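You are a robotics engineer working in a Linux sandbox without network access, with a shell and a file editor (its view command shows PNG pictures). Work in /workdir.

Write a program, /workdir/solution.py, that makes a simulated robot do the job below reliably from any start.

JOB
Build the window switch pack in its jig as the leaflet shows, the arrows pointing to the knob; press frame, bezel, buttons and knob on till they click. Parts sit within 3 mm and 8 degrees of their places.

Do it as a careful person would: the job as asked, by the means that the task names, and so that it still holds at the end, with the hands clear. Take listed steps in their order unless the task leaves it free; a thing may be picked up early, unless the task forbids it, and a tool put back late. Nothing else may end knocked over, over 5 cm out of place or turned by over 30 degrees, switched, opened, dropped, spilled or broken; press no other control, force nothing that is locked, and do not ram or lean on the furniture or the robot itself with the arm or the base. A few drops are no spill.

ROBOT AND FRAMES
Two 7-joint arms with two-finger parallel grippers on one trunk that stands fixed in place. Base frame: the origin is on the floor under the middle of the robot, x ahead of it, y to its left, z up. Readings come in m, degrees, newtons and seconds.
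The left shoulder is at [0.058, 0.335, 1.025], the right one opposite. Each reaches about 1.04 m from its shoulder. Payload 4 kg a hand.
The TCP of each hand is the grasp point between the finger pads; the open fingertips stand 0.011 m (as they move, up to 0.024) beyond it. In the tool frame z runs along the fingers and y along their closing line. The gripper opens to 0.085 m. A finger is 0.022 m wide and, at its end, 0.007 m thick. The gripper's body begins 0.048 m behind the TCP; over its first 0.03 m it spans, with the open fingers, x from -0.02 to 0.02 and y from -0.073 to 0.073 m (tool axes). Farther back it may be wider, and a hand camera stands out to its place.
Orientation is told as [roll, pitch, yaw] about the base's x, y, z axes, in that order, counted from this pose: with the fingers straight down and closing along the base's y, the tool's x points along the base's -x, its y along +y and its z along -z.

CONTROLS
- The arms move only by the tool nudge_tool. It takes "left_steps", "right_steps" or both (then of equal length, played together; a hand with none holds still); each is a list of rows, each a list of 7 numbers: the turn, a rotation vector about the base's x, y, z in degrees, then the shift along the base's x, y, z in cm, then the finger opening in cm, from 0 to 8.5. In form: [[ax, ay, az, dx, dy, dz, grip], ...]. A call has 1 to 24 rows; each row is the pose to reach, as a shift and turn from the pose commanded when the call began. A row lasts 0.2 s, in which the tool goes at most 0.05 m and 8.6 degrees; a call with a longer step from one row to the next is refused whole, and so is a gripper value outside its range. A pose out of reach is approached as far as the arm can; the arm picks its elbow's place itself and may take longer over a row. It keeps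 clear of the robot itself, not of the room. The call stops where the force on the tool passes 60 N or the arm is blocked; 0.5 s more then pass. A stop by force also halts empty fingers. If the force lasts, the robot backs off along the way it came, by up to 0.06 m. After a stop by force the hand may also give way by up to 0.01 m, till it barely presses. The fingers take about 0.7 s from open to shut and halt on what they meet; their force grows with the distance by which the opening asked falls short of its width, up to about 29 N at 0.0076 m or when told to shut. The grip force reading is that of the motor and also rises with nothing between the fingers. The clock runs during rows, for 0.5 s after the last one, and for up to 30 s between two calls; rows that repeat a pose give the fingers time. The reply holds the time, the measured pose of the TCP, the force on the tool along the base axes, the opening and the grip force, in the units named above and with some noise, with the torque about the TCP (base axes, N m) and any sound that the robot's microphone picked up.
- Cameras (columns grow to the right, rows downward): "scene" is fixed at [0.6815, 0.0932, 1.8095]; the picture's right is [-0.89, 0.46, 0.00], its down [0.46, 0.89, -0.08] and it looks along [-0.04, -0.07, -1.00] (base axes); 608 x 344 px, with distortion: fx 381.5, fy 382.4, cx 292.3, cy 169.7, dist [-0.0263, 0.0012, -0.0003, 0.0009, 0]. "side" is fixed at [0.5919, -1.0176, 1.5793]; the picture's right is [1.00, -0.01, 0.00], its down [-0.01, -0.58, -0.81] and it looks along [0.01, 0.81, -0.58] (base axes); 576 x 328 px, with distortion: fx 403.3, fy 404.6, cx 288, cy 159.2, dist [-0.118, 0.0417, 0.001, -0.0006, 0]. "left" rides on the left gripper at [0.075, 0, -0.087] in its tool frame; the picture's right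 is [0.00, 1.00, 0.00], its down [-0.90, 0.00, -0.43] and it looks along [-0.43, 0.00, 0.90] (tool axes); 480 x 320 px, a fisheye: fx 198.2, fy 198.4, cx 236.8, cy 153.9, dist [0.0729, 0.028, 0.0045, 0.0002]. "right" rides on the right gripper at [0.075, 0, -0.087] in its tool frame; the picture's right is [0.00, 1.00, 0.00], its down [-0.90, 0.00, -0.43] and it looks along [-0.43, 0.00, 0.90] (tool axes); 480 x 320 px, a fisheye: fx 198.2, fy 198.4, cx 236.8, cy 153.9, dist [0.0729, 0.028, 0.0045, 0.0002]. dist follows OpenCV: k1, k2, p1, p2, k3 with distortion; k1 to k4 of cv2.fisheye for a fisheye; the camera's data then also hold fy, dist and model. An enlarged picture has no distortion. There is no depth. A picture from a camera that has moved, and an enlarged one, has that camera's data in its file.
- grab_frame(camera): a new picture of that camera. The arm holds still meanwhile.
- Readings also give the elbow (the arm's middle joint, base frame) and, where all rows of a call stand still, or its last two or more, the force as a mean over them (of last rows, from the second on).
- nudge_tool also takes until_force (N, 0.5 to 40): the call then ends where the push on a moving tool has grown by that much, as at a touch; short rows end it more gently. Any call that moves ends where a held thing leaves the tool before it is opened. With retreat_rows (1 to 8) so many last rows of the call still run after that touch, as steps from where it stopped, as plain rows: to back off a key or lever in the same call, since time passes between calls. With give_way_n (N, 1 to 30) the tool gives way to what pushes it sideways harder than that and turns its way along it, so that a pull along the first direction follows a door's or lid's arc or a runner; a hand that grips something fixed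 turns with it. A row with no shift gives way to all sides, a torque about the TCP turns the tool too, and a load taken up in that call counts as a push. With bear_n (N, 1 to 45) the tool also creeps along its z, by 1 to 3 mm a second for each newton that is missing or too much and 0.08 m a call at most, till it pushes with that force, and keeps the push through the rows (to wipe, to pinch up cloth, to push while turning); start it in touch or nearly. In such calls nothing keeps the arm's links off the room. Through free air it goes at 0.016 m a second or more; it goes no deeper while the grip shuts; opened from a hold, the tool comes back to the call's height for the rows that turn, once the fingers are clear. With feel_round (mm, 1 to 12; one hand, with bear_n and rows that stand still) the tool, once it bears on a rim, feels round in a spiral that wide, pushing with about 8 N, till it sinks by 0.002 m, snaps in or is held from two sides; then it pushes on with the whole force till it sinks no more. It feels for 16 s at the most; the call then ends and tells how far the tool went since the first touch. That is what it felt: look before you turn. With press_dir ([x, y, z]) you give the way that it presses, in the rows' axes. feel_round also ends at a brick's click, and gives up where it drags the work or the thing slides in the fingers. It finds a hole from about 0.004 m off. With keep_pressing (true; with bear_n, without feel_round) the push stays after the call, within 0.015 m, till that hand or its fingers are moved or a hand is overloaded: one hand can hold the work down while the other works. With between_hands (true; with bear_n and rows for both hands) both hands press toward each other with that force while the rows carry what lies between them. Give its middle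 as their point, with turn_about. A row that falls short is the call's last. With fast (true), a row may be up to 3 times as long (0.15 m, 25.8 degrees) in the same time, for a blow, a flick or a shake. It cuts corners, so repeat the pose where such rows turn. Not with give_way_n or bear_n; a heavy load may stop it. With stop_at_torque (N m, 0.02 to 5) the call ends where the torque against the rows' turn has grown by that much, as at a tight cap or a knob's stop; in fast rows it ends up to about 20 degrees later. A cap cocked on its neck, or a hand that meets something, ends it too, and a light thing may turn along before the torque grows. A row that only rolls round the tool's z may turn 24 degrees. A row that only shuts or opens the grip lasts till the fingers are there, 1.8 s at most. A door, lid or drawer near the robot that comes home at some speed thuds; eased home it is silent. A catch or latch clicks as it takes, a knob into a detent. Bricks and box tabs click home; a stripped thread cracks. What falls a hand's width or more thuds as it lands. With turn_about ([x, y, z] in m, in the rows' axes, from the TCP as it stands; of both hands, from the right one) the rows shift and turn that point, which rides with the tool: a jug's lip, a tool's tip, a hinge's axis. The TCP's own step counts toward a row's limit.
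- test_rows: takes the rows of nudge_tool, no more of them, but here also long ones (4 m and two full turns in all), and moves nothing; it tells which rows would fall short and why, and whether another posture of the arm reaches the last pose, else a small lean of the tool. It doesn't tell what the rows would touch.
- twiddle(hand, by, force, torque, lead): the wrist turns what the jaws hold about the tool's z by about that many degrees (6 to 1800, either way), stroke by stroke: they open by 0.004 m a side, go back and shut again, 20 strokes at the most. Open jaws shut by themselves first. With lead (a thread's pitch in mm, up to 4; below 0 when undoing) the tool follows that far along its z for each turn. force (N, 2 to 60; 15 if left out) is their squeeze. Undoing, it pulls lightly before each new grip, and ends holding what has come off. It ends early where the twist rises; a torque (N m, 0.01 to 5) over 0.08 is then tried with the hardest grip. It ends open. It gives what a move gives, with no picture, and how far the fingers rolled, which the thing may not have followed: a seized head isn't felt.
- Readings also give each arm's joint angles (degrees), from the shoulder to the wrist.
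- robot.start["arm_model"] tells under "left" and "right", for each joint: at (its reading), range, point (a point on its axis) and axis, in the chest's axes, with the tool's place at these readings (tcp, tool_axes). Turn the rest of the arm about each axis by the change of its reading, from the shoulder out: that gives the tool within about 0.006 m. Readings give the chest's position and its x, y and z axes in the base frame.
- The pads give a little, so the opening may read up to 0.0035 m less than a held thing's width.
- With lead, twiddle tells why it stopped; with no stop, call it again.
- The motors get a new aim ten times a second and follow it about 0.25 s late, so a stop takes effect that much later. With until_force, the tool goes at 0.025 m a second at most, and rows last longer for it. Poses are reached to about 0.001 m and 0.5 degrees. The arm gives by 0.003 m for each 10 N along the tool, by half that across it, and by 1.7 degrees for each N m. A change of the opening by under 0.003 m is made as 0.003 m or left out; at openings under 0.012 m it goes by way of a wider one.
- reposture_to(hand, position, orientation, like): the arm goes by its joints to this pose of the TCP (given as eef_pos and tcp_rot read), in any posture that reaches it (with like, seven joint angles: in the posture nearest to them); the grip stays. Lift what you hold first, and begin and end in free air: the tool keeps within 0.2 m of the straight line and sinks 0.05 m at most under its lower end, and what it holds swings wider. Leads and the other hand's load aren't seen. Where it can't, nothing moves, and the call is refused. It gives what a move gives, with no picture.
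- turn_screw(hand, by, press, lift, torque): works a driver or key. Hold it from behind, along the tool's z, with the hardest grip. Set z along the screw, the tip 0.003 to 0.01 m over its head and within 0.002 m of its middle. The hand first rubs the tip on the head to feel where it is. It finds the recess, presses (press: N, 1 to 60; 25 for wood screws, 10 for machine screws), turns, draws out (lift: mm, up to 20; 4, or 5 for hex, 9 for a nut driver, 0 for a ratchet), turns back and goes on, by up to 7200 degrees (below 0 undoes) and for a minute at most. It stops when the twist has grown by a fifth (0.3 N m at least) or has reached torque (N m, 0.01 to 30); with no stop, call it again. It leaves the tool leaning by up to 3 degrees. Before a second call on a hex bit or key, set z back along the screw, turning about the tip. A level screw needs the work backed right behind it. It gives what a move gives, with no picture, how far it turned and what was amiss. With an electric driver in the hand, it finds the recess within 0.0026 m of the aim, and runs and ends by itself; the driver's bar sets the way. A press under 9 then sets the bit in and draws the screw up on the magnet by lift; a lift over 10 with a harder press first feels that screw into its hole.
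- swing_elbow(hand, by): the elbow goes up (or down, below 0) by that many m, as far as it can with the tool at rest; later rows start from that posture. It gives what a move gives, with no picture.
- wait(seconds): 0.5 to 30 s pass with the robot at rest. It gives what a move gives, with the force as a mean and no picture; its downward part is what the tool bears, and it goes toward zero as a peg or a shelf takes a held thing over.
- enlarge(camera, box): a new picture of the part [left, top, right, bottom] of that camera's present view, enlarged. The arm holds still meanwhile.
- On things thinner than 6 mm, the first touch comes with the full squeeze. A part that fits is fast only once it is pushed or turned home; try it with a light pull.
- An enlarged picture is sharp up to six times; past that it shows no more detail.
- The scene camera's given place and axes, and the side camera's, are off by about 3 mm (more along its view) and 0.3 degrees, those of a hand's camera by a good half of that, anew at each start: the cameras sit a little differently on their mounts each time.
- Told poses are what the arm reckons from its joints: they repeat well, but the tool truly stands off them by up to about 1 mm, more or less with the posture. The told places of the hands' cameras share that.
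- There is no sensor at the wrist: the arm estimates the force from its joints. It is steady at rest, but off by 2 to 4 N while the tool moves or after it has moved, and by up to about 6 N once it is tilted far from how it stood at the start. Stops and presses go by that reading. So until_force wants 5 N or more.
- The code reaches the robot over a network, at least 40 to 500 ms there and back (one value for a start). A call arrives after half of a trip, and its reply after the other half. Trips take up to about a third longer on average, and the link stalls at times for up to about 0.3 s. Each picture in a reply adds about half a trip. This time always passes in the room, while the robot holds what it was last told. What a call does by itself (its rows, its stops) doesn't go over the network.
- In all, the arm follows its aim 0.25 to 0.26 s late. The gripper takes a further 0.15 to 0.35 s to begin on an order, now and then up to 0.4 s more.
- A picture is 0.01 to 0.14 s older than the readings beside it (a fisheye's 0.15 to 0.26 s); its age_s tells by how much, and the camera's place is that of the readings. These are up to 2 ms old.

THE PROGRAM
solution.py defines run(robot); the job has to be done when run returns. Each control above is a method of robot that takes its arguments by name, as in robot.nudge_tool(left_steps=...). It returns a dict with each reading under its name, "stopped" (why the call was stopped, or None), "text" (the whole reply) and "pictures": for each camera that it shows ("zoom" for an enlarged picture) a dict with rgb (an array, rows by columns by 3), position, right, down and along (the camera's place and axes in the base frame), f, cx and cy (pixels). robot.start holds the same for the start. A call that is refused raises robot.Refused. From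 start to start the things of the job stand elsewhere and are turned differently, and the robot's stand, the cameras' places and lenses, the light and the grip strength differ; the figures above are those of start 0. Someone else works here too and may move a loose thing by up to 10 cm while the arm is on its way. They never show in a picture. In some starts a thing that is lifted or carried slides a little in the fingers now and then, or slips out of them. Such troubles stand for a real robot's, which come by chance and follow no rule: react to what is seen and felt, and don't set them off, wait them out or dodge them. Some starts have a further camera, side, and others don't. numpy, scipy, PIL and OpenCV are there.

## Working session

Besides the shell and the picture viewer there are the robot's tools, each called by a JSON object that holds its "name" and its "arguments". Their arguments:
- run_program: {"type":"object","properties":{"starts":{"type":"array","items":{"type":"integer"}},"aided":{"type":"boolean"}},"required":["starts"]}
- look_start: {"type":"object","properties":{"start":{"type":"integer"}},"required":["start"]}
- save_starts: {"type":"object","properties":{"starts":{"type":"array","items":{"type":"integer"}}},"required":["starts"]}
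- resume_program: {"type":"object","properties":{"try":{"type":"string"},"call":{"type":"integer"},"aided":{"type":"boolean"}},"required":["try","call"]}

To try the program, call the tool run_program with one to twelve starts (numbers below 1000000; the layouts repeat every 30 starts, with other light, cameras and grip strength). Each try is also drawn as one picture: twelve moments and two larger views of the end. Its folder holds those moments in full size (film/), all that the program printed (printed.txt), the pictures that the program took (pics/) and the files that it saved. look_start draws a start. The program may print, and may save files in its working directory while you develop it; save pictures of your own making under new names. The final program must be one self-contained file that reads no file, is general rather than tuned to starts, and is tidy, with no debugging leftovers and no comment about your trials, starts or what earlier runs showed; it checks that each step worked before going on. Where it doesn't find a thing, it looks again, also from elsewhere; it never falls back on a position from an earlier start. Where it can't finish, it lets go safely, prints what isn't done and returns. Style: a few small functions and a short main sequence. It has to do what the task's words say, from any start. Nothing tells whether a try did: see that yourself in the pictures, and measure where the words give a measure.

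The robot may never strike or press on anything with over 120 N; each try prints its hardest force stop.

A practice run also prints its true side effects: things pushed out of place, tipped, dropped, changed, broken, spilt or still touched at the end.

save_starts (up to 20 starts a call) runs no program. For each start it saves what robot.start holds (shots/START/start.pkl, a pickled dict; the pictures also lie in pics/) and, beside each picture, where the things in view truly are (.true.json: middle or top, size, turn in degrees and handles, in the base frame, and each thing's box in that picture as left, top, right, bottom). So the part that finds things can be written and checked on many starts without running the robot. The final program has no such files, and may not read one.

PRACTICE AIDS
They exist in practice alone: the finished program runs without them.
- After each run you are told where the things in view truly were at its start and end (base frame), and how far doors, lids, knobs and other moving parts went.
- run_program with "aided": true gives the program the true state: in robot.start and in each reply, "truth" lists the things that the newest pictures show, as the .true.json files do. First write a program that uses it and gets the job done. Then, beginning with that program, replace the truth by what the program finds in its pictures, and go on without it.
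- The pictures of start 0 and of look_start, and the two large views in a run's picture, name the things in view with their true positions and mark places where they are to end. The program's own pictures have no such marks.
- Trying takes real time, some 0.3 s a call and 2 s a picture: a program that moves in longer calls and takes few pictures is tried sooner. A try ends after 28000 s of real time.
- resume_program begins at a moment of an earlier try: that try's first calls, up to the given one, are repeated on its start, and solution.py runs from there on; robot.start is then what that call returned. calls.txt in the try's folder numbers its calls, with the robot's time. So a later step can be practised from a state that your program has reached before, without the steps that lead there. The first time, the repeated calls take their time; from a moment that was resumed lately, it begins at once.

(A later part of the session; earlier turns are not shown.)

```bash
cd /workdir && ls && wc -l src/*.py && cat final.py && cat rl.sh
```

```text
build.sh
ds.py
ev.sh
final.py
lg.sh
lib0.py
m1.py
meas.py
mont.py
my
off.py
pics
rl.sh
runs
shots
sol_017.py
sol_023.py
sol_028.py
sol_031_dev.py
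sol_final_032.py
sol_final_033.py
solution.py
src
src_017
src_023
src_028
src_031
src_033
sta.py
start0
sum.py
t1.py
t10.py
t11.py
t12.py
t13.py
t14.py
t15.py
t2.py
t20.py
t21.py
t22.py
t23.py
t3.py
t4.py
t5.py
t6.py
t7.py
t8.py
t9.py
t_survey.py
util.py
v.py
  187 src/a_model.py
  325 src/b_vision.py
  202 src/c_hand.py
  134 src/d_explore.py
  671 src/d_job.py
   25 src/dev.py
   54 src/exp1.py
   10 src/h_frame.py
   17 src/h_large.py
   40 src/h_roll.py
    1 src/h_small.py
   27 src/hook.py
 1693 total
"""Makes the final solution.py from src/: drops all logging."""
import ast, re
text = ''.join(open(f'src/{n}.py').read() for n in ('a_model', 'b_vision', 'c_hand', 'd_job'))
drop = set()
for node in ast.walk(ast.parse(text)):
    if isinstance(node, ast.Expr) and isinstance(node.value, ast.Call) and getattr(node.value.func, 'id', '') in ('log', 'keep'):
        drop |= set(range(node.lineno, node.end_lineno + 1))
text = ''.join(l for i, l in enumerate(text.splitlines(True), 1) if i not in drop)
text = re.sub(r'return kept\((.*)\)\n', r'return \1\n', text)
text = re.sub(r'\n{4,}', '\n\n\n', text)
text = re.sub(r'([^\n])\n\n(# -----)', r'\1\n\n\n\2', text).rstrip() + '\n'
ast.parse(text)
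open('solution.py', 'w').write(text)
for d in runs/$1_start*; do echo "== $d"; grep -h "ROLL\|examined\|TROUBLE\|hand-over\|END\|short\|reposture\| shift" $d/log.txt | grep -v "^#0 \|PURPOSE" | sed 's/examined [a-z ]* \([0-9]\) <[^>]*>/ex \1/' | cut -c1-${2:-170} | head -${3:-14}; done
```

```bash
cd /workdir && sh rl.sh 038 160 60
```

```text
== runs/038_start500
#18 ROLL shell True <703.0 63.2 812.3|76.4 -84.0 57.1>
#24 ex 3 <731.4 6.1 757.2|157.4 -73.4 -17.7> [-0.14 0.17 -0.98] 0.93
#25 hand-over right 10.10 46.00 [-2.40 0.60 2.80] [8.50 48.50 12.00 105.70 -104.80 83.30 100.50] [-6.80 43.10 -10.90 110.90 -99.10 68.40 8.90]
#47 ROLL guide frame True <674.4 -63.8 820.8|87.8 -75.7 66.2>
#53 reposture right <450.1 -450.2 980.3|-175.4 0.1 -39.2> [-40.30 4.80 -15.90 121.20 -17.40 32.40 37.70] None
#53 ex 3 <700.1 -128.8 766.5|140.0 -99.9 -17.3> [-0.09 0.22 -0.97] 0.90
#54 hand-over right 14.00 50.70 [-0.40 1.40 3.50] [-27.60 53.80 -41.10 108.30 -87.50 46.90 105.10] [-5.80 43.10 -9.70 111.20 -99.50 69.30 8.90]
#58 shift bezel right <827.8 -194.5 719.8|-0.0 -0.0 -82.5> [0.00 -0.00 1.00] <730.0 -190.0 719.8|0.0 0.0 -89.6> [0.00 0.00 1.00]
#65 ROLL bezel True <675.0 -66.3 816.3|91.0 -74.0 67.9>
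#71 reposture right <450.3 -449.8 980.1|175.7 -0.2 39.0> [-42.00 4.90 -18.20 121.10 -15.90 32.20 35.90] None
#71 ex 3 <676.3 -120.1 746.8|-125.5 118.2 11.8> [-0.18 0.00 -0.98] 0.96
#72 hand-over left 56.20 56.60 [0.30 2.60 0.70] [-1.90 51.80 -4.20 87.10 -78.30 75.10 -40.40] [-34.70 89.60 -85.70 85.50 18.90 39.50 80.20]
#76 END 5 
== runs/038_start502
#33 ROLL guide frame True <672.9 -52.7 828.0|89.0 -75.5 67.2>
#39 reposture right <449.6 -450.2 979.8|-175.6 0.1 -39.2> [-40.20 4.70 -15.80 121.40 -17.30 32.10 37.50] None
#39 ex 3 <665.5 -144.3 757.1|-114.5 103.9 -29.0> [0.00 -0.52 -0.86] 0.93
#40 hand-over left 50.90 50.90 [1.30 1.70 1.60] [-8.70 55.70 -13.80 87.30 -75.90 72.20 -33.40] [-34.30 82.70 -71.90 85.40 -12.00 39.30 110.10]
#44 shift bezel right <829.9 -138.5 719.8|-0.0 -0.0 -77.6> [0.00 -0.00 1.00] <730.0 -160.0 719.8|0.0 0.0 -89.7> [0.00 0.00 1.00]
#47 TROUBLE the fingers don't get down beside the bezel
#53 ex 3 <793.0 -199.5 719.7|-0.2 -0.0 -79.9> [0.00 -0.00 1.00] 0.98
#54 shift bezel right <793.0 -199.5 719.8|-0.0 -0.0 -79.9> [0.00 -0.00 1.00] <720.0 -190.0 719.8|0.0 0.0 -89.7> [0.00 0.00 1.00]
#61 ROLL bezel False <715.3 -169.5 813.5|-19.7 -78.0 108.9>
#67 reposture right <449.9 -450.4 980.0|-175.5 -0.4 -38.9> [-39.80 4.80 -15.30 121.20 -17.20 32.50 37.80] None
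#67 ex 3 <741.7 -145.6 728.1|-9.6 -19.2 125.7> [0.00 -0.30 0.95] 0.99
#74 END 5 
== runs/038_start504
#18 ROLL shell False <739.1 36.3 809.8|-14.1 -81.2 115.6>
#24 ex 3 <757.8 54.8 734.2|15.6 8.9 118.3> [0.13 0.22 0.97] 0.84
#25 TROUBLE there is no way to get at the shell
#31 ex 3 <758.0 54.8 734.1|15.6 8.9 118.3> [0.13 0.22 0.97] 0.85
#32 TROUBLE there is no way to get at the shell
#38 ex 3 <757.9 54.7 734.0|15.6 8.9 118.3> [0.13 0.22 0.97] 0.84
#39 TROUBLE there is no way to get at the shell
#45 ex 3 <757.9 54.9 734.3|15.6 8.9 118.3> [0.13 0.22 0.97] 0.86
#46 TROUBLE there is no way to get at the shell
#52 ex 3 <757.9 54.8 734.2|15.6 8.9 118.3> [0.13 0.22 0.97] 0.85
#53 TROUBLE there is no way to get at the shell
#59 ex 3 <757.9 54.9 734.1|15.6 8.9 118.3> [0.13 0.22 0.97] 0.85
#60 TROUBLE there is no way to get at the shell
#66 ex 3 <758.0 54.8 734.3|15.7 8.9 118.3> [0.13 0.22 0.97] 0.83
#67 TROUBLE there is no way to get at the shell
#73 ex 3 <757.9 54.9 734.1|15.6 8.9 118.3> [0.13 0.22 0.97] 0.84
#74 TROUBLE there is no way to get at the shell
#80 ex 3 <758.0 54.9 734.1|15.6 8.8 118.3> [0.13 0.22 0.97] 0.84
#81 TROUBLE there is no way to get at the shell
#82 END 0 
== runs/038_start505
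#33 shift bezel right <843.3 -193.2 719.9|-0.0 0.0 -82.3> [0.00 -0.00 1.00] <730.0 -190.0 719.9|0.0 0.0 -89.6> [0.00 0.00 1.00]
#40 ROLL bezel False <724.5 -188.9 813.0|-31.9 -68.1 90.4>
#46 reposture right <449.9 -449.9 979.8|-175.6 -0.3 -39.3> [-42.00 4.80 -18.00 121.40 -16.60 31.90 37.00] None
#46 ex 3 <738.4 -170.2 720.3|0.0 0.1 111.7> [-0.00 0.00 1.00] 0.98
#52 END 5 
```

```bash
cd /workdir && python3 final.py && wc solution.py && sed -n 1,520p solution.py
```

```text
 1362  8696 65223 solution.py
"""Builds the window switch pack in its jig.

Lengths are in mm and angles in degrees.  A pose is a 4 x 4 matrix.  A part's own frame
lies in the middle of its underside, with x toward the knob's end of the pack and z up.
"""
import re
from contextlib import suppress
from copy import copy
from dataclasses import dataclass, replace
from itertools import chain, islice, product

import cv2
import numpy as np
from scipy import fft, ndimage
from scipy.spatial.transform import Rotation

BENCH_Z = 720.0                     # first guess; each hand measures it at the jig
MAT = np.array([88, 148, 177])      # the colour of the bench's mat
WORK_AREA = (480, 960, -340, 430)   # from and to in x, then in y
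ROWS = (-58, -20, 18)               # the switches' places along the pack
SIDES = (11.5, -11.5)
SWITCHES = [(x, y) for x in ROWS for y in SIDES]


# ---------------------------------------------------------------- poses

def pose(x=0.0, y=0.0, z=0.0, yaw=0.0, turn=None):
    """A shift with a turn about z, or with the rotation vector `turn`."""
    T = np.eye(4)
    T[:3, :3] = Rotation.from_rotvec((0, 0, yaw) if turn is None else turn, degrees=True).as_matrix()
    T[:3, 3] = x, y, z
    return T


def apply(T, points):
    return np.asarray(points, float) @ T[:3, :3].T + T[:3, 3]


def inv(T):
    return np.linalg.inv(T)


def yaw_of(T):
    return np.degrees(np.arctan2(T[1, 0], T[0, 0]))


def turn_of(T):
    return Rotation.from_matrix(T[:3, :3]).as_rotvec(degrees=True)


def upright(T):
    return T[2, 2] > 0.8


def up(T, height):
    return pose(z=height) @ T


def at_least(T, height):
    return up(T, max(0, height - T[2, 3]))


def between(A, B, share):
    T = pose(turn=share * turn_of(B @ inv(A))) @ A
    T[:3, 3] = A[:3, 3] + share * (B[:3, 3] - A[:3, 3])
    return T


def apart(A, B):
    """Level distance between two poses."""
    return np.linalg.norm(A[:2, 3] - B[:2, 3])


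def angle(A, B):
    return np.linalg.norm(turn_of(B @ inv(A)))


# ---------------------------------------------------------------- the things' shapes

def line(a, b, step=3.0):
    """Points along an edge, each with the edge's direction."""
    a, b = np.array(a, float), np.array(b, float)
    length = np.linalg.norm(b - a)
    count = max(2, round(length / step))
    share = (np.arange(count)[:, None] + 0.7) / (count + 0.4)
    return np.hstack([a + share * (b - a), np.tile((b - a) / length, (count, 1))])


def outline(corners, z, step=3.0):
    ends = corners[1:] + corners[:1]
    return np.vstack([line((*a, z), (*b, z), step) for a, b in zip(corners, ends)])


def rect(x, y, z, length, width, step=3.0):
    signs = ((-1, -1), (1, -1), (1, 1), (-1, 1))
    return outline([(x + i * length / 2, y + j * width / 2) for i, j in signs], z, step)


def circle(x, y, z, radius, count=12):
    a = np.arange(count) * 2 * np.pi / count
    return np.stack([x + radius * np.cos(a), y + radius * np.sin(a), 0 * a + z, -np.sin(a), np.cos(a), 0 * a], 1)


def block(x, y, length, width, bottom, top):
    return np.array([(x - length / 2, y - width / 2, bottom), (x + length / 2, y + width / 2, top)])


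@dataclass(eq=False)
class Shape:
    name: str
    top: float          # height of the face that carries most of its edges
    edges: list         # visible edges, as points with directions
    solids: list        # blocks that hide other edges and stand in the fingers' way
    repeat: int = 360   # it looks the same again after this turn; 0 if it is round
    colour: str = None
    rest: float = 0.0   # height at which it is supplied, over the bench
    hull: np.ndarray = None     # corners that make up its silhouette, where that is to be matched too

    def __post_init__(self):
        self.edges = np.vstack(self.edges)
        self.size = np.linalg.norm(self.edges[:, :2], axis=1).max()
        self.small = self.size < 20


BOLTS = [(x, y) for x in (-97, 97) for y in (-28, 28)]
JIG = Shape("jig", 16.3, [
    rect(0, 0, 16.3, 212.5, 75, 4), rect(1.15, 0, 16.3, 165.9, 49.7, 4),
    *[rect(76.5, y, 15.8, 12.4, 9.6) for y in (-18.5, 18.5)], *[circle(*b, 18.8, 4.35) for b in BOLTS],
], [block(0, 0, 212.5, 75, 0, 15.5), *[block(*b, 8, 8, 0, 20) for b in BOLTS]])
RACK = Shape("rack", 12.7, [rect(0, 0, 12.7, 179, 27.7)], [block(0, 0, 179, 27.7, 0, 12.7)], 180, "black")
SHELL = Shape("shell", 16, [
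    outline([(75, 13), (75, 23), (-75, 23), (-75, -23), (75, -23), (75, -13)], 16)[:-9],
    rect(82, 0, 14, 14, 26)[:-9], rect(-57.5, 0, 16, 27, 39), rect(-20, 0, 16, 28.4, 39), rect(32.8, 0, 16, 58.2, 39),
], [block(0, 0, 150, 46, 0, 16), block(82, 0, 14, 26, 0, 14), *[block(x, 0, 5, 5, 16, 28) for x in (-39, -1, 68)]])
BOARD = Shape("circuit board", 1.9, [
    rect(0, 0, 1.9, 144, 43, 4), rect(44.2, 0, 12.7, 17.6, 16),
    *[circle(x, y, 1.9, 4.45) for x in (-57.5, -20.5, 16.5) for y in (-11.2, 11.2)],
    *[circle(x, 0, 1.9, 3.55) for x in (-40, -2, 67)],
], [block(0, 0, 144, 43, 0, 1.9), block(44.2, 0, 17.6, 16, 0, 12.7)], rest=14)
KEYPAD = Shape("keypad", 2.2, [
    rect(0, 0, 2.2, 96, 40), *[circle(x + 20, y, 6.4, 4.4, 8) for x, y in SWITCHES],
    *[circle(x, 0, 2.2, 3.4, 16) for x in (-19, 19)],
], [block(0, 0, 96, 40, 0, 2.2)], 180, rest=14)
FRAME = Shape("guide frame", 22.6, [
    rect(0, 0, 22.6, 155, 51), *[circle(*s, 31.4, 4.7, 16) for s in SWITCHES],
    *[rect(*s, 32.2, 13.5, 13.5, 5) for s in SWITCHES],
], [block(0, 0, 155, 51, 0, 22.6), *[block(*s, 13.5, 13.5, 0, 30.5) for s in SWITCHES], block(56, 0, 10, 10, 0, 41.6)])
BEZEL = Shape("bezel", 12.3, [
    rect(0, 0, 12.3, 159.7, 55.8), *[rect(x, 0, 12.3, 23.9, 43.5) for x in ROWS], circle(56, 0, 12.3, 7.55, 20),
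], [block(0, 0, 160, 56, 0, 12.3)])
PUSHER = Shape("pusher", 26.6, [circle(0, 0, 26.6, 4.5, 24)], [block(0, 0, 8, 8, 0, 26.6)], 0, "yellow", 3)
CAP = [rect(0, 0, 21, 19.7, 16.6, 2.5)], [block(0, 0, 22, 19, 0, 21)]
RING = [rect(0, 0, 21, 8.56, 8.56, 1.2), rect(0, 0, 21, 5.6, 5.6, 1.2)]
POINTER = [outline([(6.3, 0), (-0.85, 5.7), (-0.85, 2.1), (-6.5, 2.1),
                    (-6.5, -2.1), (-0.85, -2.1), (-0.85, -5.7)], 21, 0.9)]
GREEN = Shape("green button", 21, CAP[0] + RING, CAP[1], 180, "green")
RED = Shape("red button", 21, CAP[0] + RING, CAP[1], 180, "red")
ARROW = Shape("window button", 21, CAP[0] + POINTER, CAP[1], 360, "black")
KNOB = Shape("knob", 16, [circle(0, 0, 16, 7, 32), circle(0, 0, 16, 9.6, 24)], [block(0, 0, 21, 21, 0, 16)], 0, "black")


def turned(*rims):
    return np.vstack([circle(0, 0, z, radius, 24)[:, :3] for z, radius in rims])


def all_round(shape, *underside, hollow=0):
    """A large part with the edges of its sides and underside too; `hollow` is how far that is recessed."""
    low, high = shape.solids[0]
    posts = [line((x, y, 0), (x, y, high[2])) for x in (low[0], high[0]) for y in (low[1], high[1])]
    return replace(shape, edges=[shape.edges, rect(0, 0, 0, *(high - low)[:2]), *posts, *underside],
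                   solids=[np.maximum(solid, (-np.inf, -np.inf, hollow)) for solid in shape.solids])


# The parts as they look from any side, once they have fallen over.
CAP_HULL = np.array([(i * x, j * y, 10.5 + k * z) for i, j, k in product((-1, 1), repeat=3)
                     for x, y, z in ((11, 8.8, 9.8), (10.3, 9.5, 9.8), (10.3, 8.8, 10.5))])
BODIES = {
    SHELL: all_round(SHELL, rect(82, 0, 0, 14, 26)),
    FRAME: all_round(FRAME, rect(0, 0, 0, 150.6, 46.6), *[rect(*s, 20.1, 10.1, 10.1, 2) for s in SWITCHES], hollow=20.1),
    BEZEL: all_round(BEZEL, rect(0, 0, 0, 155.6, 51.6), *[rect(x, 0, 4.2, 23.9, 43.5) for x in ROWS],
                     circle(56, 0, 4.2, 7.55, 20), hollow=4.2),
    PUSHER: replace(PUSHER, edges=[circle(0, 0, 13, 1)], hull=turned((0, 3.7), (1, 4.5), (25.6, 4.5), (26.6, 3.7))),
    KNOB: replace(KNOB, edges=[circle(0, 0, 16, 7, 32)], hull=turned((0, 10.4), (0.6, 10.9), (14.4, 10.9), (16, 9.6))),
    **{shape: replace(shape, edges=[*mark, rect(0, 0, 0, 15, 15, 2.5)], hull=CAP_HULL)
       for shape, mark in ((GREEN, RING), (RED, RING), (ARROW, POINTER))},
}


# ---------------------------------------------------------------- seeing

def lens(picture, points):
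    """Pixels of points (mm) in a camera's whole, distorted picture."""
    axes = np.array([picture["right"], picture["down"], picture["along"]])
    rays = ((np.reshape(points, (-1, 3)) - 1000 * picture["position"]) @ axes.T)[None]
    K = np.array([[picture["f"], 0, picture["cx"]], [0, picture.get("fy", picture["f"]), picture["cy"]], [0, 0, 1]])
    project = cv2.fisheye.projectPoints if picture.get("model") == "fisheye" else cv2.projectPoints
    return project(rays, np.zeros(3), np.zeros(3), K, np.array(picture.get("dist", [0.0] * 5)))[0].reshape(-1, 2)


def balance(rgb):
    """The gains that take out a camera's colour cast, from a picture that shows much of the bench's blue mat."""
    tint = rgb[..., 2].astype(int) - rgb[..., 0]
    return MAT / np.median(rgb[tint >= 0.7 * np.percentile(tint, 92)], axis=0).clip(20)


class View:
    """An enlarged picture with its camera's pose, and the blocks known to stand before it."""

    def __init__(self, picture, mount=np.eye(4), gains=1.0, blocks=()):
        self.told = pose(*1000 * picture["position"])
        self.told[:3, :3] = np.array([picture["right"], picture["down"], picture["along"]]).T
        self.camera = self.told @ mount
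        self.f, self.centre = picture["f"], np.array([picture["cx"], picture["cy"]]) - 0.5
        rgb = picture["rgb"]
        self.rgb = np.where(rgb.min(2, keepdims=True) > 200, rgb, np.uint8(np.minimum(rgb * gains, 255)))
        self.tone = cv2.GaussianBlur(np.sqrt(255 * rgb.astype(np.float32)), (0, 0), 0.7)
        self.blocks = list(blocks)

    def pixels(self, points):
        rays = apply(inv(self.camera), points)
        return self.f * rays[..., :2] / np.maximum(rays[..., 2:], 1) + self.centre

    def inside(self, pixels, margin=3):
        return np.all((pixels > margin) & (pixels < np.array(self.rgb.shape[1::-1]) - 1 - margin), -1)

    def sample(self, pixels, image=None):
        at = np.float32(pixels)
        return cv2.remap(self.tone if image is None else image, at[..., 0], at[..., 1], cv2.INTER_LINEAR,
                         borderMode=cv2.BORDER_REPLICATE)

    def scale(self, point):
        """Size of a pixel at this point, in mm."""
        return apply(inv(self.camera), point)[2] / self.f

    def sees(self, points, blocks=()):
        free = self.inside(self.pixels(points))
        for T, (low, high) in [*self.blocks, *blocks]:
            start, eye = apply(inv(T), points), apply(inv(T), self.camera[:3, 3])
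            way = eye - start + 1e-9
            a, b = (low - start) / way, (high - start) / way
            enter, leave = np.minimum(a, b).max(1), np.maximum(a, b).min(1)
            free &= ~((enter < leave) & (leave * np.linalg.norm(way, axis=1) > 1.5) & (enter < 1))
        return free

    def colours(self, points):
        return colour_of(self.sample(self.pixels(points)[None], self.rgb)[0])


def colour_of(rgb):
    """The colour's name for each pixel."""
    hue, vivid, light = cv2.cvtColor(rgb.reshape(1, -1, 3), cv2.COLOR_RGB2HSV)[0].T.astype(int)
    tinted = vivid * light / 255 > np.minimum(28, 5 + 0.3 * light)
    tests = [tinted & (hue >= 90) & (hue < 125) & (light > 75), tinted & (hue >= 40) & (hue < 90),
             tinted & (vivid > 110) & (hue >= 11) & (hue < 40), tinted & (vivid > 90) & ((hue < 11) | (hue > 150)),
             light < 125]
    return np.select(tests, ["blue", "green", "yellow", "red", "black"], "pale").reshape(rgb.shape[:-1])


def placed(shape, T):
    return [(T, solid) for solid in shape.solids]


def visible_edges(view, shape, T):
    edges = shape.edges[view.sees(apply(T, shape.edges[:, :3]), placed(shape, T))]
    if shape.hull is None:
        return edges
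    ring = shape.hull[cv2.convexHull(np.float32(view.pixels(apply(T, shape.hull))), returnPoints=False)[:, 0]]
    rim = np.vstack([line(a, b, 1.5) for a, b in zip(ring, np.roll(ring, 1, 0))])
    return np.vstack([edges, rim[view.sees(apply(T, rim[:, :3]))]])


def trace(view, edges, T, span):
    """Looks across each model edge, `span` pixels either way, for the picture's own edge.

    Gives the pixels found, the directions searched, and where something was found.
    """
    at = view.pixels(apply(T, edges[:, :3]))
    along = view.pixels(apply(T, edges[:, :3] + 0.1 * edges[:, 3:])) - at
    along /= np.linalg.norm(along, axis=1, keepdims=True)
    across = along[:, ::-1] * (1, -1)
    steps = np.arange(-span - 1, span + 1.01, 0.25)
    strips = [view.sample(at[:, None] + steps[:, None] * across[:, None] + k * along[:, None]) for k in (-1.5, 0, 1.5)]
    profile = sum(strips) / 3
    slope, steps = np.linalg.norm(profile[:, 4:] - profile[:, :-4], axis=2), steps[2:-2]
    sideways = np.linalg.norm(strips[2] - strips[0], axis=2)[:, 3:-3] / 3
    middle = slope[:, 1:-1]
    peak = (middle >= slope[:, 2:]) & (middle > slope[:, :-2]) & (middle > 2.5) & (middle > 1.8 * sideways)
    merit = peak * np.minimum(middle, 25) ** 0.7 * np.exp(-(steps[1:-1] / span) ** 2)
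    row, best = np.arange(len(at)), merit.argmax(1) + 1
    a, b, c = (slope[row, best + k] for k in (-1, 0, 1))
    offset = steps[best] + 0.25 * np.clip((a - c) / np.minimum(2 * (a - 2 * b + c), -1e-6), -1, 1)
    return at + offset[:, None] * across, across, merit.max(1) > 0


def adjust(arrange, freedom, spans):
    """Fits the numbers from which arrange(numbers) lays out [(view, shape, pose)] to the pictures.

    `freedom` tells how far each number may be expected to lie from zero.
    """
    freedom = np.array(freedom, float)
    numbers = np.zeros(len(freedom))
    for span in spans:
        layout = arrange(numbers)
        edges = [visible_edges(*item) for item in layout]
        if sum(map(len, edges)) < 6:
            break
        traces = [trace(view, e, T, span) if len(e) else None for (view, _, T), e in zip(layout, edges)]

        def misfit(trial):
            return np.concatenate([((view.pixels(apply(T, e[:, :3])) - t[0]) * t[1]).sum(1)[t[2]]
                                   for (view, _, T), e, t in zip(arrange(trial), edges, traces) if t])

        error = misfit(numbers)
        J = np.stack([(misfit(numbers + 0.01 * unit) - error) / 0.01 for unit in np.eye(len(numbers))], 1)
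        step = np.zeros(len(numbers))
        for _ in range(10):
            weight = 2 / (1 + (4 * (error + J @ step) / span) ** 2)
            step = np.linalg.solve(J.T @ (J * weight[:, None]) + np.diag(freedom ** -2),
                                   -J.T @ (weight * error) - numbers / freedom ** 2)
        numbers += step
    return numbers


def nudged(T, numbers, pivot=0.0):
    """T after a small shift and turn about a point `pivot` over its origin."""
    return T @ pose(z=pivot) @ pose(*numbers[:3], turn=numbers[3:6]) @ pose(z=-pivot)


FLAT = (3, 3, 0.05, 0.02, 0.02, 5)      # freedom of a thing that stands at a known height
LOOSE = (3, 3, 3, 3, 3, 3)


def fit(view, shape, T, freedom=FLAT, spans=(4, 3, 2, 1.5), enough=None):
    """Refines a thing's pose; gives it with the share of its edges that the picture bears out."""
    freedom = (*freedom[:5], freedom[5] if shape.repeat else 0.01)
    numbers = adjust(lambda n: [(view, shape, nudged(T, n, shape.top))], freedom, spans)
    T = nudged(T, numbers, shape.top)
    return T, support(view, shape, T, enough)


def borne_out(view, shape, T):
    """For each visible point of the shape's edges, whether the picture has an edge there."""
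    edges = visible_edges(view, shape, T)
    if not len(edges):
        return np.zeros(0, bool)
    found, _, any_edge = trace(view, edges, T, 2)
    miss = np.linalg.norm(found - view.pixels(apply(T, edges[:, :3])), axis=1)
    return any_edge & (miss < max(1.0, 0.4 / view.scale(T[:3, 3])))


def support(view, shape, T, enough=None):
    hits = borne_out(view, shape, T)
    return hits.mean() * right_colour(view, shape, T) if len(hits) >= (enough or 0.25 * len(shape.edges)) else 0.0


def right_colour(view, shape, T):
    if shape.colour is None:
        return True
    radius = {PUSHER: 2.5, KNOB: 9.2, RACK: 9}.get(shape, 7.2)
    colours = view.colours(apply(T, circle(0, 0, shape.top, radius, 24)[:, :3]))
    return np.mean(colours == shape.colour) > (0.15 if shape is KNOB else 0.5)


def candidates(view, shape, about, reach, turn, count):
    """Likely poses within `reach` (x, y) and `turn` of `about`, by the directions of the picture's edges."""
    grain = max(view.scale(about[:3, 3]), np.max(reach) / 700, 0.3 if shape.small else 0.9)
    half = ((np.ones(2) * reach + shape.size + 10) / grain).astype(int)
    x, y = np.meshgrid(*[grain * np.arange(-h, h + 1) for h in half])
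    pixels = view.pixels(apply(about, np.dstack([x, y, 0 * x + shape.top])))
    blur = max(0.3, 0.45 * grain / view.scale(about[:3, 3]))
    plan = view.sample(pixels, cv2.GaussianBlur(view.tone, (0, 0), blur))
    slope = cv2.Sobel(plan, -1, 1, 0, scale=0.125) + 1j * cv2.Sobel(plan, -1, 0, 1, scale=0.125)
    field = (slope ** 2).sum(2) / ((abs(slope) ** 2).sum(2) + 20) * view.inside(pixels)
    size = [fft.next_fast_len(n) for n in field.shape]
    spectrum = fft.fft2(field.astype(np.complex64), size)
    eye = apply(inv(about), view.camera[:3, 3])
    edges = shape.edges if np.max(reach) < 150 else shape.edges[abs(shape.edges[:, 2] - shape.top) < 3]
    turn, pitch = min(turn, shape.repeat / 2), np.degrees(1.8 * grain / shape.size)
    allowed = (abs(x) <= (np.ones(2) * reach)[0]) & (abs(y) <= (np.ones(2) * reach)[1])
    peaks = []
    for yaw in np.linspace(-turn, turn, 2 * int(np.ceil(turn / pitch)) + 1):
        points = apply(pose(yaw=yaw), edges[:, :3])
        points = eye + (points - eye) * (eye[2] - shape.top) / (eye[2] - points[:, 2:])
        column, row = np.round(points[:, :2] / grain).astype(int).T
        stamp = np.zeros(size, np.complex64)
        np.add.at(stamp, (row, column), -((edges[:, 3] + 1j * edges[:, 4]) * np.exp(1j * np.radians(yaw))) ** 2)
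        score = fft.ifft2(spectrum * fft.fft2(stamp).conj()).real[:x.shape[0], :x.shape[1]] * allowed
        tops = np.flatnonzero((score == cv2.dilate(score, np.ones((9, 9)))) & (score > 0.15 * len(edges)))
        peaks += [(score.flat[k], x.flat[k], y.flat[k], yaw) for k in tops[np.argsort(-score.flat[tops])[:count]]]
    chosen = []
    for _, *peak in sorted(peaks, reverse=True):
        if all(np.hypot(peak[0] - c[0], peak[1] - c[1]) > 3 or abs(peak[2] - c[2]) > 20 for c in chosen):
            chosen.append(peak)
            if len(chosen) == count:
                break
    return [about @ pose(x, y, 0, yaw) for x, y, yaw in chosen]


def find(view, shape, about, reach, turn=180, freedom=FLAT, count=6, least=0.5):
    """The poses near `about` in which the picture shows this shape, each with its support, best first."""
    fits = [fit(view, shape, T, freedom) for T in candidates(view, shape, about, reach, turn, count)
            if right_colour(view, shape, T)]
    found = []
    for T, share in sorted(fits, key=lambda f: -f[1]):
        if share >= least and all(apart(T, other) > (8 if shape.small else 25) for other, _ in found):
            found.append((T, share))
    return found


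def best_fits(views, shape, guesses, spans):
    """Refines guesses at a thing's pose in several views; gives them best first, each with its support.

    The views disagree by a few mm, so a guess holds one pose for each of them, and these may slide apart.
    Fits that end outside a picture or inside a known thing are left out.
    """
    results = []
    for poses in guesses:
        def arrange(numbers):
            slides = numbers[6:].reshape(-1, 2)
            return [(view, shape, pose(*view.camera[:3, :2] @ slide) @ nudged(T, numbers, shape.top / 2))
                    for view, T, slide in zip(views, poses, slides)]

        layout = arrange(adjust(arrange, 3 * [8] + 3 * [20] + 2 * len(views) * [0.4], spans))
        middles = [(view, apply(T, [(0, 0, shape.top / 2)])) for view, _, T in layout]
        if any(view.sees(m) for view, m in middles) and all(view.inside(view.pixels(m)) for view, m in middles):
            results.append(([T for *_, T in layout], np.concatenate([borne_out(*item) for item in layout])))
    results.sort(key=lambda result: -(result[1] - 0.6).sum())
    return [(poses, hits.sum() / max(len(hits), 60)) for poses, hits in results]


def patches(rgb, colour):
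    """Where a picture has this colour, along with the white marks that lie on it."""
    names = colour_of(rgb)
    return ndimage.binary_fill_holes(names == colour) & ((names == colour) | (names == "pale"))


def silhouette(view, colour):
    """The same view with nothing in it but the patches of one colour."""
    plain = copy(view)
    plain.tone = cv2.GaussianBlur(np.dstack(3 * [np.float32(patches(view.rgb, colour))]) * 100, (0, 0), 1.5)
    return plain


def middle_of(silhouettes, shape, near):
    """The middle of the lump that several silhouettes show over a place on the bench."""
    grid = near + np.moveaxis(np.mgrid[-24:25:3, -24:25:3, -6:84:3], 0, -1)
    points = grid.reshape(-1, 3)
    votes = np.mean([np.where(view.sees(points), view.sample(view.pixels(points)[None])[0, :, 0] / 100, 0.4)
                     for view in silhouettes], 0)
    density = ndimage.gaussian_filter(votes.reshape(grid.shape[:3]) ** 3, shape.size / 7, mode="constant")
    lumps = ndimage.label(density > 0.75 * density.max())[0]
    return grid[lumps == lumps.flat[density.argmax()]].mean(0)


def attitudes(views, shape, near):
    """Fits of a small part that lies anyhow, best first: found by its silhouette, then turned to suit its marks."""
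    body, plain = BODIES[shape], [silhouette(view, shape.colour) for view in views]
    middle, centre = middle_of(plain, shape, near), pose(z=shape.top / 2)
    turns = [(0, yaw) for yaw in range(0, 90, 22)] if shape.repeat else [(0, 0), *product([90], range(0, 180, 30))]
    guesses = [len(views) * [pose(*middle + offset, yaw) @ pose(turn=(0, tilt, 0)) @ inv(centre)]
               for tilt, yaw in turns for offset in np.vstack([np.zeros(3), 7 * np.eye(3), -7 * np.eye(3), (0, 0, 14)])]
    bare = replace(body, edges=[circle(0, 0, shape.top / 2, 1, 1)])
    lumps = best_fits(plain, bare, guesses, (30, 20, 10, 5))[:2] + best_fits(views, bare, guesses, (20, 12, 8, 5))[:2]
    sides = Rotation.create_group("O").as_rotvec(degrees=True) if shape.repeat else [(0, 0, 0), (180, 0, 0)]
    guesses = [[T @ centre @ pose(turn=side) @ inv(centre) for T in poses] for poses, _ in lumps for side in sides]
    return best_fits(views, body, [poses for poses, _ in best_fits(views, body, guesses, (8, 5))[:8]], (5, 3, 2))


def tilts(views, shape, near):
    """Fits of a large part that lies face up along the x of pose `near`, maybe propped on something."""
    guesses = [len(views) * [up(near, z) @ pose(turn=turn)] for z in range(0, 50, 8)
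               for turn in ((0, 0, 0), (20, 0, 0), (-20, 0, 0), (0, 10, 0), (0, -10, 0), (0, 0, 180))]
    guesses = [poses for poses, _ in best_fits(views, shape, guesses, (16, 10, 6, 3)) if upright(poses[0])]
    return best_fits(views, shape, guesses[:10], (6, 4, 3, 2))


def rolls(views, shape, near):
    """Fits of a large part that lies along the x of pose `near` on any of its sides, best first."""
    body, centre = BODIES[shape], pose(z=shape.top / 2)
    guesses = [len(views) * [up(near, z) @ pose(turn=(roll, 0, 0)) @ inv(centre)]
               for z in range(6, 56, 12) for roll in np.arange(0, 360, 22.5)]
    lumps = best_fits(views, body, guesses, (24, 16, 10, 6, 3))[:4]
    sides = Rotation.create_group("D2").as_rotvec(degrees=True)
    guesses = [[T @ centre @ pose(turn=side) @ inv(centre) for T in poses] for poses, _ in lumps for side in sides]
    return best_fits(views, body, guesses, (16, 10, 6, 4, 3, 2))


def agreed(views, shape, poses):
    """One pose from those in several views, trusting each across its line of sight."""
    middles = [apply(T, (0, 0, shape.top / 2)) for T in poses]
    weights = [view.camera[:3, :3] @ np.diag([1, 1, 0.05]) @ view.camera[:3, :3].T for view in views]
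    middle = np.linalg.solve(sum(weights), sum(weight @ m for weight, m in zip(weights, middles)))
    return pose(*middle - middles[0]) @ poses[0]


def stitch(tiles):
    """One wide picture from several enlargements of a fixed camera."""
    f = tiles[0]["f"]
    boxes = [np.array([(-t["cx"], -t["cy"]), (t["rgb"].shape[1] - t["cx"], t["rgb"].shape[0] - t["cy"])]) * f / t["f"]
             for t in tiles]
    low, high = np.min(boxes, (0, 1)), np.max(boxes, (0, 1))
    size = tuple(int(n) for n in high - low)
    total = np.zeros((size[1], size[0], 4), np.float32)
    for tile, box in zip(tiles, boxes):
        zoom, (rows, columns) = f / tile["f"], tile["rgb"].shape[:2]
        weight = np.outer(np.bartlett(rows), np.bartlett(columns))[..., None] ** 2
        shift = box[0] - low + (zoom - 1) / 2
        layer = np.float32(np.dstack([tile["rgb"] * weight, weight]))
        total += cv2.warpAffine(layer, np.array([[zoom, 0, shift[0]], [0, zoom, shift[1]]]), size)
    rgb = np.uint8(np.clip(total[..., :3] / np.maximum(total[..., 3:], 1e-12), 0, 255))
    return dict(tiles[0], rgb=rgb, cx=-low[0], cy=-low[1])


# ---------------------------------------------------------------- the hands

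DOWN = np.diag([-1.0, 1, -1, 1])        # the tool at orientation [0, 0, 0]
WRIST = 309.5                           # from the TCP back to the wrist
ARM_REACH = 712                         # from shoulder to wrist, short of a stretched elbow
SAFE_Z = BENCH_Z + 125                  # height of the TCP on its way across the bench
MEETING = (600, 0, BENCH_Z + 250)       # where one hand passes a part to the other
```

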